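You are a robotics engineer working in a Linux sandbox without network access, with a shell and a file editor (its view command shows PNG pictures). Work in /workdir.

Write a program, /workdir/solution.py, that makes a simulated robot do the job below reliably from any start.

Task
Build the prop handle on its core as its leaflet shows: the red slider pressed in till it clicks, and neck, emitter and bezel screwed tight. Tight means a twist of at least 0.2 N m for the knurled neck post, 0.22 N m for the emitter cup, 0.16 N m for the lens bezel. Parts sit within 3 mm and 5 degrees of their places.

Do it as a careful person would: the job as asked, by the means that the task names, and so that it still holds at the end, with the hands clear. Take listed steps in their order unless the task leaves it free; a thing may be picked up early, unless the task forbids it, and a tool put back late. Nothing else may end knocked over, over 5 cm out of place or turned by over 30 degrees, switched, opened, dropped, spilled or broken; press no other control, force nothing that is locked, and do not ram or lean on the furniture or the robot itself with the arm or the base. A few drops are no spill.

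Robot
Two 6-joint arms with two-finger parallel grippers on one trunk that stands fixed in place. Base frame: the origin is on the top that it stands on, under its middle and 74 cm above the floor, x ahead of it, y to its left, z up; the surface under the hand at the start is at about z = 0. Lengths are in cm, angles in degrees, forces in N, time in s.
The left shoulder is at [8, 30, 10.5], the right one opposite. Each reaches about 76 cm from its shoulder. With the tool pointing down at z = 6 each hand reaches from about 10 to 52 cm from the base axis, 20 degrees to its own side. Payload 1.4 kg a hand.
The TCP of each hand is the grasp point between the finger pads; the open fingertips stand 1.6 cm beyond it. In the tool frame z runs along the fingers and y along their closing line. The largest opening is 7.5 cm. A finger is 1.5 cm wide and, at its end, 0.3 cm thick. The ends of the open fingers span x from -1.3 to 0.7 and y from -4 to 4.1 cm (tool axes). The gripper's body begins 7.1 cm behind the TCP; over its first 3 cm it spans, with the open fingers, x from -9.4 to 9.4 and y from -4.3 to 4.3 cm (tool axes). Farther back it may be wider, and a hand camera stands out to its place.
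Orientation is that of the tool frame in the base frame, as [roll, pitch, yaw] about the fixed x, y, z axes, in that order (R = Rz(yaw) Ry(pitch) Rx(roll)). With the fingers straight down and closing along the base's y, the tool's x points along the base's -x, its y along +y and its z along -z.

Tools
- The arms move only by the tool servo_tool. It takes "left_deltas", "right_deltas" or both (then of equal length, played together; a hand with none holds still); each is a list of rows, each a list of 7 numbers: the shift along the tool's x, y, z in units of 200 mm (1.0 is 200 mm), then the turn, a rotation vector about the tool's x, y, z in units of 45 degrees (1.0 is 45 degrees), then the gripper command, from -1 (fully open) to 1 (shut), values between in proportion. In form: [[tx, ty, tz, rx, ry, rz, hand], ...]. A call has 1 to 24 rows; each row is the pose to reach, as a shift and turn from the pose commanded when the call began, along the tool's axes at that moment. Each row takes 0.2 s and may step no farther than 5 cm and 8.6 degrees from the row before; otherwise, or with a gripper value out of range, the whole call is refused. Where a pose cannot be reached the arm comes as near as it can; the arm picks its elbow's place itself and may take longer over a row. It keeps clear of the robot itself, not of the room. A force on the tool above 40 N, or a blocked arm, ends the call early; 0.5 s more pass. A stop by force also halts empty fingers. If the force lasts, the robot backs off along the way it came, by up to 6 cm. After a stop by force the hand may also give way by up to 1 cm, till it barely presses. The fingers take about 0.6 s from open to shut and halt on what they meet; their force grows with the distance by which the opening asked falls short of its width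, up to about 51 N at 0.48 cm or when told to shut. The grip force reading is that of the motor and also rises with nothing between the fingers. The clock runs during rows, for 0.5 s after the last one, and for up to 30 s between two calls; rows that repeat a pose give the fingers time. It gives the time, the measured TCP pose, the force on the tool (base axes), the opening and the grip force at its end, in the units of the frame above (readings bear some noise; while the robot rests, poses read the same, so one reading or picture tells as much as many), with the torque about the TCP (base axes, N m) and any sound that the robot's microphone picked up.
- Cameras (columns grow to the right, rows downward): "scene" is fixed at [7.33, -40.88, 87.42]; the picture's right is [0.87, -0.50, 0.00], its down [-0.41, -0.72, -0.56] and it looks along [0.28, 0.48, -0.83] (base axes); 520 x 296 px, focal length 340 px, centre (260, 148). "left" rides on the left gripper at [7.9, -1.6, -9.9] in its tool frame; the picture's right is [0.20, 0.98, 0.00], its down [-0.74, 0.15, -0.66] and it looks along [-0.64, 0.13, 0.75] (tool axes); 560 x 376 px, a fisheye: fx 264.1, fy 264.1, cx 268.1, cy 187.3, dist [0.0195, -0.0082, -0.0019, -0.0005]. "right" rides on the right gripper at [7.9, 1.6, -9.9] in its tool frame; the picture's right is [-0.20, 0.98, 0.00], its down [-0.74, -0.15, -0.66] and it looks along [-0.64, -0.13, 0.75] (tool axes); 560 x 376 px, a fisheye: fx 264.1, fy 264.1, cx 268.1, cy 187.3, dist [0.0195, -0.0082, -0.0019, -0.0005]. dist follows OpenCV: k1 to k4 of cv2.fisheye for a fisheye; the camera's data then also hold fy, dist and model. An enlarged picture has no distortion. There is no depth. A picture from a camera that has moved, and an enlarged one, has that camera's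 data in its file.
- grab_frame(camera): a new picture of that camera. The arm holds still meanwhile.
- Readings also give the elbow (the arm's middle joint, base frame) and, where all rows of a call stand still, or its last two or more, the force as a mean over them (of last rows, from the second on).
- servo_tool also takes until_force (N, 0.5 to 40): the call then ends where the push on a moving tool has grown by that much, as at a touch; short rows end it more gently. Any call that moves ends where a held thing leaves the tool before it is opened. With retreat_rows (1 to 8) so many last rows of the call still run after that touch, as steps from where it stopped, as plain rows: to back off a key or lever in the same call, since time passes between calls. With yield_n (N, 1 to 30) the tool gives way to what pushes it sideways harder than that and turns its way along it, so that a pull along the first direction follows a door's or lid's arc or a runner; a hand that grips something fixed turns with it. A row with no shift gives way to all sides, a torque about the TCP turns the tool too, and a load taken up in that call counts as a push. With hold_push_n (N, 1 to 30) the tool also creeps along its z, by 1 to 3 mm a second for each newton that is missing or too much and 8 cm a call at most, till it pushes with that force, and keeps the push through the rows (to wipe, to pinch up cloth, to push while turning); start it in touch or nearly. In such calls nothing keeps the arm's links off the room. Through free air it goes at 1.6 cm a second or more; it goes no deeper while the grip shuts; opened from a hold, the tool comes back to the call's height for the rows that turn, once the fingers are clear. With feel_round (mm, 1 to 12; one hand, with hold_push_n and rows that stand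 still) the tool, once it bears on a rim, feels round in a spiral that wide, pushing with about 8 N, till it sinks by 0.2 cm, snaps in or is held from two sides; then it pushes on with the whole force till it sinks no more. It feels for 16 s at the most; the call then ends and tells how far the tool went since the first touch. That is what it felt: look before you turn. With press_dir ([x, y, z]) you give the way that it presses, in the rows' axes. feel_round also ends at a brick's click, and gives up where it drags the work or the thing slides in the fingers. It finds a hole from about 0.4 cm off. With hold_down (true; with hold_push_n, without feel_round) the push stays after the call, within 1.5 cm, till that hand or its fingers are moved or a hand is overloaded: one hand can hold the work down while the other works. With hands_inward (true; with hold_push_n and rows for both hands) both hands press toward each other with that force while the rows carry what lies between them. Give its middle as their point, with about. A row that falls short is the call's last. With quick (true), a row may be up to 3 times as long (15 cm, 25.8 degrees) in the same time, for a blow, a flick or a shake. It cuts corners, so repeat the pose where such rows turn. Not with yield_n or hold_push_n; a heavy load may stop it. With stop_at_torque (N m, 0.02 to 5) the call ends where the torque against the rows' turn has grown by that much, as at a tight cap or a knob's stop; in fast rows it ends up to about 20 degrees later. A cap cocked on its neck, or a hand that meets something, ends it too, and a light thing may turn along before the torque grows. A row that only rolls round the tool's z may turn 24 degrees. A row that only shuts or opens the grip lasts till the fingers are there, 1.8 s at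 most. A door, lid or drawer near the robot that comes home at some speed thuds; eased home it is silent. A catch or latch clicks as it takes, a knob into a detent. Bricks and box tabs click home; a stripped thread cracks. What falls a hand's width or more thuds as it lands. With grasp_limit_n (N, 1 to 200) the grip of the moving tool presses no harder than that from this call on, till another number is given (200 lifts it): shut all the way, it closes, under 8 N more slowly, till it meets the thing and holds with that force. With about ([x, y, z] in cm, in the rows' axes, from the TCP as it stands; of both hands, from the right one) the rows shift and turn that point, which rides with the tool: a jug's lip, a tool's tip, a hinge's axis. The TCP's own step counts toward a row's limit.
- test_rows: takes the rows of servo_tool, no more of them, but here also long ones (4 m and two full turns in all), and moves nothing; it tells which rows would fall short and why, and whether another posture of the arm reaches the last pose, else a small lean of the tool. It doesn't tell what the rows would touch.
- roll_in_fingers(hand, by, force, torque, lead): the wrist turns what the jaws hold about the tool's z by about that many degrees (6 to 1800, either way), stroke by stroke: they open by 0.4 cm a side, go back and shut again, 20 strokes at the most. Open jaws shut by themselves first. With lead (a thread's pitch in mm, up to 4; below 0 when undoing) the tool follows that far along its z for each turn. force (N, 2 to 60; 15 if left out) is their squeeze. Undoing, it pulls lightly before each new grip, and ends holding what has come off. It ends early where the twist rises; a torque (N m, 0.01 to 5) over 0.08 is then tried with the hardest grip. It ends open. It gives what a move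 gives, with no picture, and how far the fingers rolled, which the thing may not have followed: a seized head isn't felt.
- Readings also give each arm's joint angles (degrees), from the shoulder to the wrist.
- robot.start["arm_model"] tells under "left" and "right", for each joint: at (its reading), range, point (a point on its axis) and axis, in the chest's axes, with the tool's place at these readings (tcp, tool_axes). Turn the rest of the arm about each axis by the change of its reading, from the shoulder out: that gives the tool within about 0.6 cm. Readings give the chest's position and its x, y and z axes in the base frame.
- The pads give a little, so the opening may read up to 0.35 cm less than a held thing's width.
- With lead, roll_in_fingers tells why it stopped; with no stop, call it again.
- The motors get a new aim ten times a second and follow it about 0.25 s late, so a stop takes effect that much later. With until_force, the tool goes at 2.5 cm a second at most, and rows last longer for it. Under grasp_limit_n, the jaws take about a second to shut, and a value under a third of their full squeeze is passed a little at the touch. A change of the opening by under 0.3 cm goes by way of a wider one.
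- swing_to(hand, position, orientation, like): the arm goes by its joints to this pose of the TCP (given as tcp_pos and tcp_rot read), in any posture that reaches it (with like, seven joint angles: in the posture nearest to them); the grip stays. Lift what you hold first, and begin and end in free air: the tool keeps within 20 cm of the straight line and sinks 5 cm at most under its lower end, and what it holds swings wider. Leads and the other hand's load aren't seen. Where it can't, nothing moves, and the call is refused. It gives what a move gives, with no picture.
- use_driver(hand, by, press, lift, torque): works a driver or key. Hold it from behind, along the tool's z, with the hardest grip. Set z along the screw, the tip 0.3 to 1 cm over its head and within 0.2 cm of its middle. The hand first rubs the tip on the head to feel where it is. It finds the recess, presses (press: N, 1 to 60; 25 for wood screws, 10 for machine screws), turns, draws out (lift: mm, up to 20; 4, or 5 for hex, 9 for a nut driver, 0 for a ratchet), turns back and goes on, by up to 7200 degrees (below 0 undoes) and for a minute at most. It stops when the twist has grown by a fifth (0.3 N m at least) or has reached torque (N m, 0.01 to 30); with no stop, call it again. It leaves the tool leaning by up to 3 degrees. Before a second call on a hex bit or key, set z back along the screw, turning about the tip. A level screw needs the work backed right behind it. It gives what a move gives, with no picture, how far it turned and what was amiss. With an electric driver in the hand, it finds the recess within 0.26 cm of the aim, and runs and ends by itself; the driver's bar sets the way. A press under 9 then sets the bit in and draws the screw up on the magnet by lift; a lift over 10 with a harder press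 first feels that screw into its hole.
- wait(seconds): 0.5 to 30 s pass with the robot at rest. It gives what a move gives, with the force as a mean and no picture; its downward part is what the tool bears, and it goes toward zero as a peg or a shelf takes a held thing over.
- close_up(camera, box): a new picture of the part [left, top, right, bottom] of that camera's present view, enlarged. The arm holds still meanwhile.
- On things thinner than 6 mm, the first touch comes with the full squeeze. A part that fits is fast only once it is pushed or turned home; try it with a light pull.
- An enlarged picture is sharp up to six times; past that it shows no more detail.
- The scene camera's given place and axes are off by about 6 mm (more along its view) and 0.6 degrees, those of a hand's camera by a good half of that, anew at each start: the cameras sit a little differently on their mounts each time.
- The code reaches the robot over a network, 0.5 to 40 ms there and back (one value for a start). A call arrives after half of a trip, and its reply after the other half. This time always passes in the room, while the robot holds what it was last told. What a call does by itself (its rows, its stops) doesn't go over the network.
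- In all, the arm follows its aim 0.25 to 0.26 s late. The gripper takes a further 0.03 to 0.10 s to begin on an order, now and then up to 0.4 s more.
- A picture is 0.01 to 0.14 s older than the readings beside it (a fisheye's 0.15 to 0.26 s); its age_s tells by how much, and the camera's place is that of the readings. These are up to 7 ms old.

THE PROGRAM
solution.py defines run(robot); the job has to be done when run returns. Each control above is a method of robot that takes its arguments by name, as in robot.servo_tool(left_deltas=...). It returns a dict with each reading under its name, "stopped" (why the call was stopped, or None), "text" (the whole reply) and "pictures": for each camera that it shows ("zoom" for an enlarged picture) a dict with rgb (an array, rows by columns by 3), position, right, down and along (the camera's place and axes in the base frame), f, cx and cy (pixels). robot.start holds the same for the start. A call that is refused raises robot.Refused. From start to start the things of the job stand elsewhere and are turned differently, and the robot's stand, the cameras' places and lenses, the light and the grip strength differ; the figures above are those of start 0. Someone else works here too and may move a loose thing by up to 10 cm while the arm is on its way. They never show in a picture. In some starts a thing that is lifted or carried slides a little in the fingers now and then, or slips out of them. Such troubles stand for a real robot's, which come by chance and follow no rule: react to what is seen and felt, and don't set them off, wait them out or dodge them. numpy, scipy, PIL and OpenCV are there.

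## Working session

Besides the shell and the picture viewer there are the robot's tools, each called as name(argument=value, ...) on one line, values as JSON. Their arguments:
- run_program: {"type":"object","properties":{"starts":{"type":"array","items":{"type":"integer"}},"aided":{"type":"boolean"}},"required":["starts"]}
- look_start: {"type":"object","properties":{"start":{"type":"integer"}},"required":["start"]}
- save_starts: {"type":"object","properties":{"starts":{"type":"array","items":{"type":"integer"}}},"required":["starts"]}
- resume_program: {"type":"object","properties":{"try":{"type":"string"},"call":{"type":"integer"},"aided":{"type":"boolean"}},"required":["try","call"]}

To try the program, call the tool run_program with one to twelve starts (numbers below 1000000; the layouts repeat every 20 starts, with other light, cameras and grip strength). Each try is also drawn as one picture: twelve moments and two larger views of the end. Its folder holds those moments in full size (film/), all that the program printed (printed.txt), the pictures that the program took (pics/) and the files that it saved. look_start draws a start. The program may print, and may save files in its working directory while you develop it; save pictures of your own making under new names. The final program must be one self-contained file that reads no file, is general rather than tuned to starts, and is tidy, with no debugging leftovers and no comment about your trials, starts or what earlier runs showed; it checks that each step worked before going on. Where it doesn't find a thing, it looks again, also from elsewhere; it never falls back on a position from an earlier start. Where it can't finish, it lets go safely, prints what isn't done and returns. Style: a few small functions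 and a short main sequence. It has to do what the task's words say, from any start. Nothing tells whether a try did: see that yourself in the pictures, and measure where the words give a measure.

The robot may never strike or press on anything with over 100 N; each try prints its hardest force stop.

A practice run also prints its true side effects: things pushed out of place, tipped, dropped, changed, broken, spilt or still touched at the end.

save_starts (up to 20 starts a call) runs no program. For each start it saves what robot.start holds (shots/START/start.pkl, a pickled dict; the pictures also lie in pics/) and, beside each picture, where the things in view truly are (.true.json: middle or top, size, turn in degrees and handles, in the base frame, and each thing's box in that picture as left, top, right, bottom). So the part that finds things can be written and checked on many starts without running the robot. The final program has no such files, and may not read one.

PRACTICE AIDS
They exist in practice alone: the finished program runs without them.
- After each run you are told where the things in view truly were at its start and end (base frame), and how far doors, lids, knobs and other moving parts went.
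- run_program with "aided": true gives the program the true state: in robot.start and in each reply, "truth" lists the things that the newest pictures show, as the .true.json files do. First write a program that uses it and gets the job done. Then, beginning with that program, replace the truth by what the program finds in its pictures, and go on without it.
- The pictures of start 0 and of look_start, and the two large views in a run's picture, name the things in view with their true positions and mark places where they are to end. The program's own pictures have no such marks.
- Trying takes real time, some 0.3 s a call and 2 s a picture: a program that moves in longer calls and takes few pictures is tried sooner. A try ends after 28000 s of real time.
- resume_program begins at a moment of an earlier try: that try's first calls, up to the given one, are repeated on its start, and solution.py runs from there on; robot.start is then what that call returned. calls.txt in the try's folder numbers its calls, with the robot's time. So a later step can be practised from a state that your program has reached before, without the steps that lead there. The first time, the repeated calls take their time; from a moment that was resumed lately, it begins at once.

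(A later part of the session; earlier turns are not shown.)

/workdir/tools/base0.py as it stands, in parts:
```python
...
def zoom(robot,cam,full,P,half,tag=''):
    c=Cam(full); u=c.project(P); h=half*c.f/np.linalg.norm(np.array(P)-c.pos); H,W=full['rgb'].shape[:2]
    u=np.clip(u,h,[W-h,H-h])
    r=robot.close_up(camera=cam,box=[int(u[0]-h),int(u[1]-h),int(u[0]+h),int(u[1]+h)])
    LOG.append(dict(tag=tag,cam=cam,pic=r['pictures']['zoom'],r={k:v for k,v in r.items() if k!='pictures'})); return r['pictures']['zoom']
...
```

run_program(starts=[120,123,124,127,130,131,132,135])

```text
start 120: the program ran to its end; ended at 1710 s after 1079 calls; force stops 0; side effects: none; picture: runs/049_start120/film.png
truly, at the start (base frame, cm): belt ring middle [34.3, 14.1, 2.3], turned -90.0 degrees; ribbed collar middle [42.1, 30.0, 2.5], turned -90.0 degrees; leather grip ring middle [26.5, 22.5, 2.8], turned -90.0 degrees; brass spacer middle [34.3, 37.5, 2.3], turned -90.0 degrees; leather grip ring middle [42.1, 15.0, 2.8], turned -90.0 degrees; brass spacer middle [26.5, 30.0, 2.3], turned -90.0 degrees; leather grip ring middle [34.3, 22.5, 2.8], turned -90.0 degrees; brass spacer middle [26.5, 15.0, 2.3], turned -90.0 degrees; leather grip ring middle [42.1, 22.5, 2.8], turned -90.0 degrees; switch housing middle [33.6, 30.0, 4.1], turned -90.0 degrees; copper ring middle [26.5, -22.6, 2.4], turned -90.0 degrees; small cooling fin middle [26.5, -7.0, 2.5], turned -90.0 degrees; medium cooling fin middle [42.1, -22.6, 2.5], turned -90.0 degrees; large cooling fin middle [34.3, -7.0, 2.5], turned -90.0 degrees; lamp module middle [51.5, -21.6, 2.4], turned 124.0 degrees; green lens middle [46.7, 0.0, 2.2], turned 127.0 degrees
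truly, at the end (base frame, cm): belt ring middle [33.5, 3.1, 3.8], turned -92.0 degrees; ribbed collar middle [33.5, 4.0, 4.6], turned -119.0 degrees; leather grip ring middle [33.5, 4.0, 5.9], turned -82.0 degrees; brass spacer middle [33.5, 4.0, 6.9], turned 110.0 degrees; leather grip ring middle [33.5, 4.0, 8.0], turned -119.0 degrees; brass spacer middle [33.5, 4.0, 9.0], turned -83.0 degrees; leather grip ring middle [33.5, 4.0, 10.1], turned 121.0 degrees; brass spacer middle [33.5, 4.0, 11.1], turned -84.0 degrees; leather grip ring middle [33.5, 4.0, 12.2], turned -121.0 degrees; switch housing middle [32.8, 4.0, 15.1], turned -89.0 degrees; copper ring middle [33.5, 4.0, 17.5], turned -132.0 degrees; medium cooling fin middle [33.5, 4.0, 21.2], turned -64.0 degrees; large cooling fin middle [33.5, 4.0, 22.2], turned -100.0 degrees; green lens middle [33.4, 4.0, 27.2], turned 155.0 degrees; switch slider middle [31.0, 3.9, 17.0], turned -88.0 degrees; knurled neck post middle [33.5, 4.0, 20.8], turned -89.0 degrees
Mishap: the belt ring does not sit on the stack as it should.
Mishap: the brass spacer has slipped from the fingers.
Mishap: the left arm was stopped on its way: stopped in row 21 (left hand): the held thing left the tool; the commanded pose is now the measured one.
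Mishap: the brass spacer does not go on.
The slider has clicked.
The neck is tight, at 0.36 N m.
The cup is tight, at 0.36 N m.
The bezel is tight, at 0.40 N m.
The handle is built.

start 123: the program ran to its end; ended at 1569 s after 919 calls; force stops 0; side effects: none; picture: runs/049_start123/film.png
truly, at the start (base frame, cm): belt ring middle [29.3, 14.1, 2.3], turned -90.0 degrees; ribbed collar middle [37.1, 30.0, 2.5], turned -90.0 degrees; leather grip ring middle [21.5, 22.5, 2.8], turned -90.0 degrees; brass spacer middle [29.3, 37.5, 2.3], turned -90.0 degrees; leather grip ring middle [37.1, 15.0, 2.8], turned -90.0 degrees; brass spacer middle [21.5, 30.0, 2.3], turned -90.0 degrees; leather grip ring middle [29.3, 22.5, 2.8], turned -90.0 degrees; brass spacer middle [21.5, 15.0, 2.3], turned -90.0 degrees; leather grip ring middle [37.1, 22.5, 2.8], turned -90.0 degrees; switch housing middle [28.6, 30.0, 4.1], turned -90.0 degrees; small cooling fin middle [21.5, -7.0, 2.5], turned -90.0 degrees; medium cooling fin middle [37.1, -22.6, 2.5], turned -90.0 degrees; large cooling fin middle [29.3, -7.0, 2.5], turned -90.0 degrees; lamp module middle [14.0, -13.7, 1.2], turned 144.0 degrees; green lens middle [36.4, 5.7, 2.2], turned 71.0 degrees; switch slider middle [37.1, -7.0, 3.0], turned -90.0 degrees
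truly, at the end (base frame, cm): belt ring middle [28.5, 3.1, 3.8], turned -87.0 degrees; ribbed collar middle [28.5, 4.0, 4.6], turned -160.0 degrees; leather grip ring middle [28.5, 4.0, 5.9], turned -52.0 degrees; brass spacer middle [28.5, 4.0, 6.9], turned -159.0 degrees; leather grip ring middle [28.5, 4.0, 8.0], turned -122.0 degrees; brass spacer middle [28.5, 4.0, 9.0], turned 165.0 degrees; leather grip ring middle [28.5, 4.0, 10.1], turned -123.0 degrees; brass spacer middle [28.5, 4.0, 11.1], turned -124.0 degrees; leather grip ring middle [28.5, 4.0, 12.2], turned -127.0 degrees; switch housing middle [27.7, 4.0, 15.1], turned -91.0 degrees; copper ring middle [28.4, 4.0, 17.5], turned -169.0 degrees; small cooling fin middle [28.5, 4.0, 20.2], turned -97.0 degrees; medium cooling fin middle [28.5, 4.0, 21.2], turned -61.0 degrees; large cooling fin middle [28.5, 4.0, 22.2], turned -98.0 degrees; green lens middle [28.4, 4.0, 27.2], turned 64.0 degrees; switch slider middle [26.0, 4.0, 17.0], turned -90.0 degrees
The slider has clicked.
The neck is tight, at 0.34 N m.
The cup is tight, at 0.38 N m.
Mishap: no grasp fits the bezel as it lay.
The bezel is tight, at 0.27 N m.
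The handle is built.

start 124: the program ran to its end; ended at 1515 s after 913 calls; force stops 0; side effects: none; picture: runs/049_start124/film.png
truly, at the start (base frame, cm): belt ring middle [34.3, 14.1, 2.3], turned -90.0 degrees; ribbed collar middle [42.1, 30.0, 2.5], turned -90.0 degrees; leather grip ring middle [26.5, 22.5, 2.8], turned -90.0 degrees; brass spacer middle [34.3, 37.5, 2.3], turned -90.0 degrees; leather grip ring middle [42.1, 15.0, 2.8], turned -90.0 degrees; brass spacer middle [26.5, 30.0, 2.3], turned -90.0 degrees; leather grip ring middle [34.3, 22.5, 2.8], turned -90.0 degrees; brass spacer middle [26.5, 15.0, 2.3], turned -90.0 degrees; leather grip ring middle [42.1, 22.5, 2.8], turned -90.0 degrees; switch housing middle [33.6, 30.0, 4.1], turned -90.0 degrees; copper ring middle [26.5, -22.6, 2.4], turned -90.0 degrees; small cooling fin middle [26.5, -7.0, 2.5], turned -90.0 degrees; medium cooling fin middle [42.1, -22.6, 2.5], turned -90.0 degrees; large cooling fin middle [34.3, -7.0, 2.5], turned -90.0 degrees; lamp module middle [40.9, -29.2, 2.4], turned 138.0 degrees; green lens middle [39.8, 0.7, 2.2], turned -56.0 degrees
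truly, at the end (base frame, cm): belt ring middle [33.5, 3.1, 3.8], turned -90.0 degrees; ribbed collar middle [33.5, 4.0, 4.6], turned -153.0 degrees; leather grip ring middle [33.5, 4.0, 5.9], turned -117.0 degrees; brass spacer middle [33.5, 4.0, 6.9], turned -153.0 degrees; leather grip ring middle [33.5, 4.0, 8.0], turned -117.0 degrees; brass spacer middle [33.5, 4.0, 9.0], turned 171.0 degrees; leather grip ring middle [33.5, 4.0, 10.1], turned -117.0 degrees; brass spacer middle [33.5, 4.0, 11.1], turned -119.0 degrees; leather grip ring middle [33.5, 4.0, 12.2], turned -122.0 degrees; switch housing middle [32.7, 4.0, 15.1], turned -90.0 degrees; medium cooling fin middle [33.5, 3.9, 21.2], turned -65.0 degrees; large cooling fin middle [33.5, 4.0, 22.2], turned -101.0 degrees; green lens middle [33.5, 4.0, 27.2], turned -99.0 degrees; knurled neck post middle [33.5, 4.0, 20.8], turned -88.0 degrees; emitter cup middle [33.5, 4.0, 24.2], turned -107.0 degrees; lens bezel middle [33.5, 4.0, 26.6], turned -152.0 degrees
The slider has clicked.
The neck is tight, at 0.39 N m.
The cup is tight, at 0.36 N m.
Mishap: the fingers have not got hold of the lamp.
Mishap: the lamp is not where it was.
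The bezel is tight, at 0.38 N m.
The handle is built.

start 127: the program ran to its end; ended at 1472 s after 913 calls; force stops 0; side effects: none; picture: runs/049_start127/film.png
truly, at the start (base frame, cm): belt ring middle [34.3, 14.1, 2.3], turned -90.0 degrees; ribbed collar middle [42.1, 30.0, 2.5], turned -90.0 degrees; leather grip ring middle [26.5, 22.5, 2.8], turned -90.0 degrees; brass spacer middle [34.3, 37.5, 2.3], turned -90.0 degrees; leather grip ring middle [42.1, 15.0, 2.8], turned -90.0 degrees; brass spacer middle [26.5, 30.0, 2.3], turned -90.0 degrees; leather grip ring middle [34.3, 22.5, 2.8], turned -90.0 degrees; brass spacer middle [26.5, 15.0, 2.3], turned -90.0 degrees; leather grip ring middle [42.1, 22.5, 2.8], turned -90.0 degrees; switch housing middle [33.6, 30.0, 4.1], turned -90.0 degrees; copper ring middle [26.5, -22.6, 2.4], turned -90.0 degrees; small cooling fin middle [26.5, -7.0, 2.5], turned -90.0 degrees; medium cooling fin middle [42.1, -22.6, 2.5], turned -90.0 degrees; large cooling fin middle [34.3, -7.0, 2.5], turned -90.0 degrees; lamp module middle [23.5, 2.5, 2.4], turned -141.0 degrees; green lens middle [42.7, -32.9, 2.2], turned 36.0 degrees
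truly, at the end (base frame, cm): belt ring middle [33.5, 3.1, 3.8], turned -90.0 degrees; ribbed collar middle [33.5, 4.0, 4.6], turned -152.0 degrees; leather grip ring middle [33.5, 4.0, 5.9], turned -152.0 degrees; brass spacer middle [33.5, 4.0, 6.9], turned -153.0 degrees; leather grip ring middle [33.5, 4.0, 8.0], turned -117.0 degrees; brass spacer middle [33.5, 4.0, 9.0], turned 172.0 degrees; leather grip ring middle [33.5, 4.0, 10.1], turned -116.0 degrees; brass spacer middle [33.5, 4.0, 11.1], turned -118.0 degrees; leather grip ring middle [33.5, 4.0, 12.2], turned -121.0 degrees; switch housing middle [32.7, 4.0, 15.1], turned -90.0 degrees; copper ring middle [33.5, 4.0, 17.5], turned -58.0 degrees; medium cooling fin middle [33.5, 4.0, 21.2], turned -64.0 degrees; large cooling fin middle [33.5, 4.0, 22.2], turned -100.0 degrees; lamp module middle [33.5, 4.0, 25.6], turned -136.0 degrees; green lens middle [33.5, 4.0, 27.2], turned 102.0 degrees; switch slider middle [31.0, 4.0, 17.0], turned -90.0 degrees
The slider has clicked.
The neck is tight, at 0.36 N m.
The cup is tight, at 0.37 N m.
The bezel is tight, at 0.28 N m.
The handle is built.

start 130: the program ran to its end; ended at 1673 s after 1079 calls; force stops 0; side effects: none; picture: runs/049_start130/film.png
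truly, at the start (base frame, cm): belt ring middle [34.3, 14.1, 2.3], turned -90.0 degrees; ribbed collar middle [42.1, 30.0, 2.5], turned -90.0 degrees; leather grip ring middle [26.5, 22.5, 2.8], turned -90.0 degrees; brass spacer middle [34.3, 37.5, 2.3], turned -90.0 degrees; leather grip ring middle [42.1, 15.0, 2.8], turned -90.0 degrees; brass spacer middle [26.5, 30.0, 2.3], turned -90.0 degrees; leather grip ring middle [34.3, 22.5, 2.8], turned -90.0 degrees; brass spacer middle [26.5, 15.0, 2.3], turned -90.0 degrees; leather grip ring middle [42.1, 22.5, 2.8], turned -90.0 degrees; switch housing middle [33.6, 30.0, 4.1], turned -90.0 degrees; copper ring middle [26.5, -22.6, 2.4], turned -90.0 degrees; small cooling fin middle [26.5, -7.0, 2.5], turned -90.0 degrees; medium cooling fin middle [42.1, -22.6, 2.5], turned -90.0 degrees; large cooling fin middle [34.3, -7.0, 2.5], turned -90.0 degrees; lamp module middle [29.9, -13.4, 2.4], turned 166.0 degrees; green lens middle [33.4, -26.8, 2.2], turned -41.0 degrees
truly, at the end (base frame, cm): belt ring middle [33.5, 3.1, 3.8], turned -89.0 degrees; ribbed collar middle [33.5, 4.0, 4.6], turned 26.0 degrees; leather grip ring middle [33.5, 4.0, 5.9], turned -154.0 degrees; brass spacer middle [33.5, 4.1, 6.9], turned -155.0 degrees; leather grip ring middle [33.5, 4.0, 8.0], turned -117.0 degrees; brass spacer middle [33.5, 4.0, 9.0], turned -83.0 degrees; leather grip ring middle [33.5, 4.0, 10.1], turned -120.0 degrees; brass spacer middle [33.5, 4.0, 11.1], turned -86.0 degrees; leather grip ring middle [33.5, 4.0, 12.2], turned -124.0 degrees; switch housing middle [32.7, 4.0, 15.1], turned -90.0 degrees; copper ring middle [33.5, 4.0, 17.5], turned -58.0 degrees; medium cooling fin middle [33.5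, 4.0, 21.2], turned -70.0 degrees; large cooling fin middle [33.5, 4.0, 22.2], turned -108.0 degrees; green lens middle [33.5, 4.1, 27.2], turned -21.0 degrees; switch slider middle [31.0, 4.0, 17.0], turned -90.0 degrees; knurled neck post middle [33.5, 4.0, 20.8], turned -93.0 degrees
Mishap: the collar has slipped from the fingers.
Mishap: the left arm was stopped on its way: stopped in row 14 (left hand): the held thing left the tool; the commanded pose is now the measured one.
The slider has clicked.
The neck is tight, at 0.34 N m.
The cup is tight, at 0.36 N m.
The bezel is tight, at 0.35 N m.
The handle is built.

start 131: the program ran to its end; ended at 1550 s after 1002 calls; force stops 0; side effects: none; picture: runs/049_start131/film.png
truly, at the start (base frame, cm): belt ring middle [34.3, 14.1, 2.3], turned -90.0 degrees; ribbed collar middle [42.1, 30.0, 2.5], turned -90.0 degrees; leather grip ring middle [26.5, 22.5, 2.8], turned -90.0 degrees; brass spacer middle [34.3, 37.5, 2.3], turned -90.0 degrees; leather grip ring middle [42.1, 15.0, 2.8], turned -90.0 degrees; brass spacer middle [26.5, 30.0, 2.3], turned -90.0 degrees; leather grip ring middle [34.3, 22.5, 2.8], turned -90.0 degrees; brass spacer middle [26.5, 15.0, 2.3], turned -90.0 degrees; leather grip ring middle [42.1, 22.5, 2.8], turned -90.0 degrees; switch housing middle [33.6, 30.0, 4.1], turned -90.0 degrees; copper ring middle [26.5, -22.6, 2.4], turned -90.0 degrees; small cooling fin middle [26.5, -7.0, 2.5], turned -90.0 degrees; medium cooling fin middle [42.1, -22.6, 2.5], turned -90.0 degrees; large cooling fin middle [34.3, -7.0, 2.5], turned -90.0 degrees; lamp module middle [28.8, -37.7, 2.4], turned 22.0 degrees; green lens middle [21.3, -13.7, 2.2],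 turned -38.0 degrees
truly, at the end (base frame, cm): belt ring middle [33.5, 3.1, 3.8], turned -89.0 degrees; ribbed collar middle [33.4, 4.0, 4.6], turned -119.0 degrees; leather grip ring middle [33.4, 4.0, 5.9], turned -83.0 degrees; brass spacer middle [33.5, 4.0, 6.9], turned -150.0 degrees; leather grip ring middle [33.5, 4.0, 8.0], turned -117.0 degrees; brass spacer middle [33.5, 4.0, 9.0], turned -152.0 degrees; leather grip ring middle [33.5, 4.0, 10.1], turned -117.0 degrees; brass spacer middle [33.5, 4.0, 11.1], turned -83.0 degrees; leather grip ring middle [33.5, 4.0, 12.2], turned -121.0 degrees; switch housing middle [32.7, 4.0, 15.1], turned -89.0 degrees; copper ring middle [33.5, 4.0, 17.5], turned -130.0 degrees; medium cooling fin middle [33.4, 4.0, 21.2], turned -65.0 degrees; large cooling fin middle [33.4, 4.0, 22.2], turned -102.0 degrees; green lens middle [33.5, 4.0, 27.2], turned 10.0 degrees; switch slider middle [31.0, 4.0, 17.0], turned -89.0 degrees; knurled neck post middle [33.5, 4.0, 20.8], turned -88.0 degrees
The slider has clicked.
The neck is tight, at 0.37 N m.
The cup is tight, at 0.37 N m.
Mishap: the lamp is not where it was.
The bezel is tight, at 0.29 N m.
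The handle is built.

start 132: the program ran to its end; ended at 1648 s after 1007 calls; force stops 0; side effects: none; picture: runs/049_start132/film.png
truly, at the start (base frame, cm): belt ring middle [34.3, 19.1, 2.3], turned -90.0 degrees; ribbed collar middle [42.1, 35.0, 2.5], turned -90.0 degrees; leather grip ring middle [26.5, 27.5, 2.8], turned -90.0 degrees; brass spacer middle [34.3, 42.5, 2.3], turned -90.0 degrees; leather grip ring middle [42.1, 20.0, 2.8], turned -90.0 degrees; brass spacer middle [26.5, 35.0, 2.3], turned -90.0 degrees; leather grip ring middle [34.3, 27.5, 2.8], turned -90.0 degrees; brass spacer middle [26.5, 20.0, 2.3], turned -90.0 degrees; leather grip ring middle [42.1, 27.5, 2.8], turned -90.0 degrees; switch housing middle [33.6, 35.0, 4.1], turned -90.0 degrees; copper ring middle [26.5, -17.6, 2.4], turned -90.0 degrees; small cooling fin middle [26.5, -2.0, 2.5], turned -90.0 degrees; medium cooling fin middle [42.1, -17.6, 2.5], turned -90.0 degrees; large cooling fin middle [34.3, -2.0, 2.5], turned -90.0 degrees; lamp module middle [23.4, 13.4, 2.4], turned -87.0 degrees; green lens middle [21.4, -0.7, 2.2], turned 128.0 degrees
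truly, at the end (base frame, cm): belt ring middle [33.5, 8.1, 3.8], turned -90.0 degrees; ribbed collar middle [33.5, 9.0, 4.6], turned -146.0 degrees; leather grip ring middle [33.5, 9.0, 5.9], turned -81.0 degrees; brass spacer middle [33.5, 9.0, 6.9], turned -146.0 degrees; leather grip ring middle [33.5, 9.0, 8.0], turned -118.0 degrees; brass spacer middle [33.5, 9.0, 9.0], turned 177.0 degrees; leather grip ring middle [33.5, 9.0, 10.1], turned -117.0 degrees; brass spacer middle [33.5, 9.0, 11.1], turned -113.0 degrees; leather grip ring middle [33.5, 9.0, 12.2], turned -125.0 degrees; switch housing middle [32.7, 9.0, 15.1], turned -90.0 degrees; copper ring middle [33.5, 9.0, 17.5], turned -90.0 degrees; small cooling fin middle [33.4, 9.0, 20.2], turned -95.0 degrees; medium cooling fin middle [33.5, 9.0, 21.2], turned -50.0 degrees; large cooling fin middle [33.5, 9.0, 22.2], turned -96.0 degrees; lamp module middle [33.5, 9.0, 25.6], turned -77.0 degrees; green lens middle [33.5, 8.9, 27.2], turned 134.0 degrees
Mishap: the belt ring does not sit on the stack as it should.
The slider has clicked.
The neck is tight, at 0.37 N m.
Mishap: the medium fin has slipped from the fingers.
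The cup is tight, at 0.39 N m.
The bezel is tight, at 0.34 N m.
The handle is built.

start 135: the program ran to its end; ended at 1757 s after 1038 calls; force stops 0; side effects: none; picture: runs/049_start135/film.png
truly, at the start (base frame, cm): belt ring middle [34.3, 14.1, 2.3], turned -90.0 degrees; ribbed collar middle [42.1, 30.0, 2.5], turned -90.0 degrees; leather grip ring middle [26.5, 22.5, 2.8], turned -90.0 degrees; brass spacer middle [34.3, 37.5, 2.3], turned -90.0 degrees; leather grip ring middle [42.1, 15.0, 2.8], turned -90.0 degrees; brass spacer middle [26.5, 30.0, 2.3], turned -90.0 degrees; leather grip ring middle [34.3, 22.5, 2.8], turned -90.0 degrees; brass spacer middle [26.5, 15.0, 2.3], turned -90.0 degrees; leather grip ring middle [42.1, 22.5, 2.8], turned -90.0 degrees; switch housing middle [33.6, 30.0, 4.1], turned -90.0 degrees; copper ring middle [26.5, -22.6, 2.4], turned -90.0 degrees; small cooling fin middle [26.5, -7.0, 2.5], turned -90.0 degrees; medium cooling fin middle [42.1, -22.6, 2.5], turned -90.0 degrees; large cooling fin middle [34.3, -7.0, 2.5], turned -90.0 degrees; lamp module middle [21.7, -16.4, 2.4], turned 149.0 degrees; green lens middle [32.2, -28.0, 2.2], turned 146.0 degrees
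truly, at the end (base frame, cm): belt ring middle [33.5, 3.1, 3.8], turned -90.0 degrees; ribbed collar middle [33.5, 4.0, 4.6], turned -162.0 degrees; leather grip ring middle [33.5, 4.0, 5.9], turned -152.0 degrees; brass spacer middle [33.5, 4.0, 6.9], turned -152.0 degrees; leather grip ring middle [33.5, 4.0, 8.0], turned -116.0 degrees; brass spacer middle [33.5, 4.0, 9.0], turned -152.0 degrees; leather grip ring middle [33.5, 4.0, 10.1], turned -118.0 degrees; brass spacer middle [33.5, 4.0, 11.1], turned -119.0 degrees; leather grip ring middle [33.5, 4.0, 12.2], turned -121.0 degrees; switch housing middle [32.8, 4.1, 15.1], turned -91.0 degrees; copper ring middle [33.5, 4.0, 17.5], turned -96.0 degrees; medium cooling fin middle [33.5, 4.0, 21.2], turned -62.0 degrees; large cooling fin middle [33.5, 4.0, 22.2], turned -100.0 degrees; green lens middle [33.4, 4.0, 27.2], turned -173.0 degrees; switch slider middle [31.0, 4.1, 17.1], turned -91.0 degrees; emitter cup middle [33.5, 4.0, 24.2], turned -107.0 degrees
Mishap: the left arm was stopped on its way: stopped in row 17 (left hand): the held thing left the tool; the commanded pose is now the measured one.
Mishap: the housing has slipped from the fingers.
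Mishap: the left arm was stopped on its way: stopped in row 11 (left hand): the held thing left the tool; the commanded pose is now the measured one.
Mishap: no grasp fits the housing as it lay.
The slider has clicked.
The neck is tight, at 0.39 N m.
The cup is tight, at 0.37 N m.
Mishap: the fingers have not got hold of the lens.
Mishap: the lens is not where it was.
The bezel is tight, at 0.33 N m.
The handle is built.
```

```bash
cd /workdir && cat > tools/ends.py <<'E'
import cv2,numpy as np,glob,sys
cols=[]
for d in sorted(glob.glob(f'runs/{sys.argv[1]}_start*'))[int(sys.argv[2]):int(sys.argv[3])]:
    z=sorted(glob.glob(d+'/pics/*zoom.png'),key=lambda f:int(f.split('/')[-1].split('_')[0]))
    a=cv2.resize(cv2.imread(z[-1])[::-1,::-1],(380,380))
    f=cv2.imread(d+'/film.png')[618:982,:640]; f=cv2.imread(sorted(glob.glob(d+'/film/*.png'))[-1]); f=cv2.resize(f,(380,238))
    c=np.vstack([a,f]).copy(); cv2.putText(c,d[-3:],(5,20),0,.7,(0,255,255),2); cols.append(c)
while len(cols)%4: cols.append(cols[0]*0)
cv2.imwrite('v/ends.png',np.vstack([np.hstack(cols[i:i+4]) for i in range(0,len(cols),4)]))
E
python3 tools/ends.py 049 0 8
```

```text
(no output)
```

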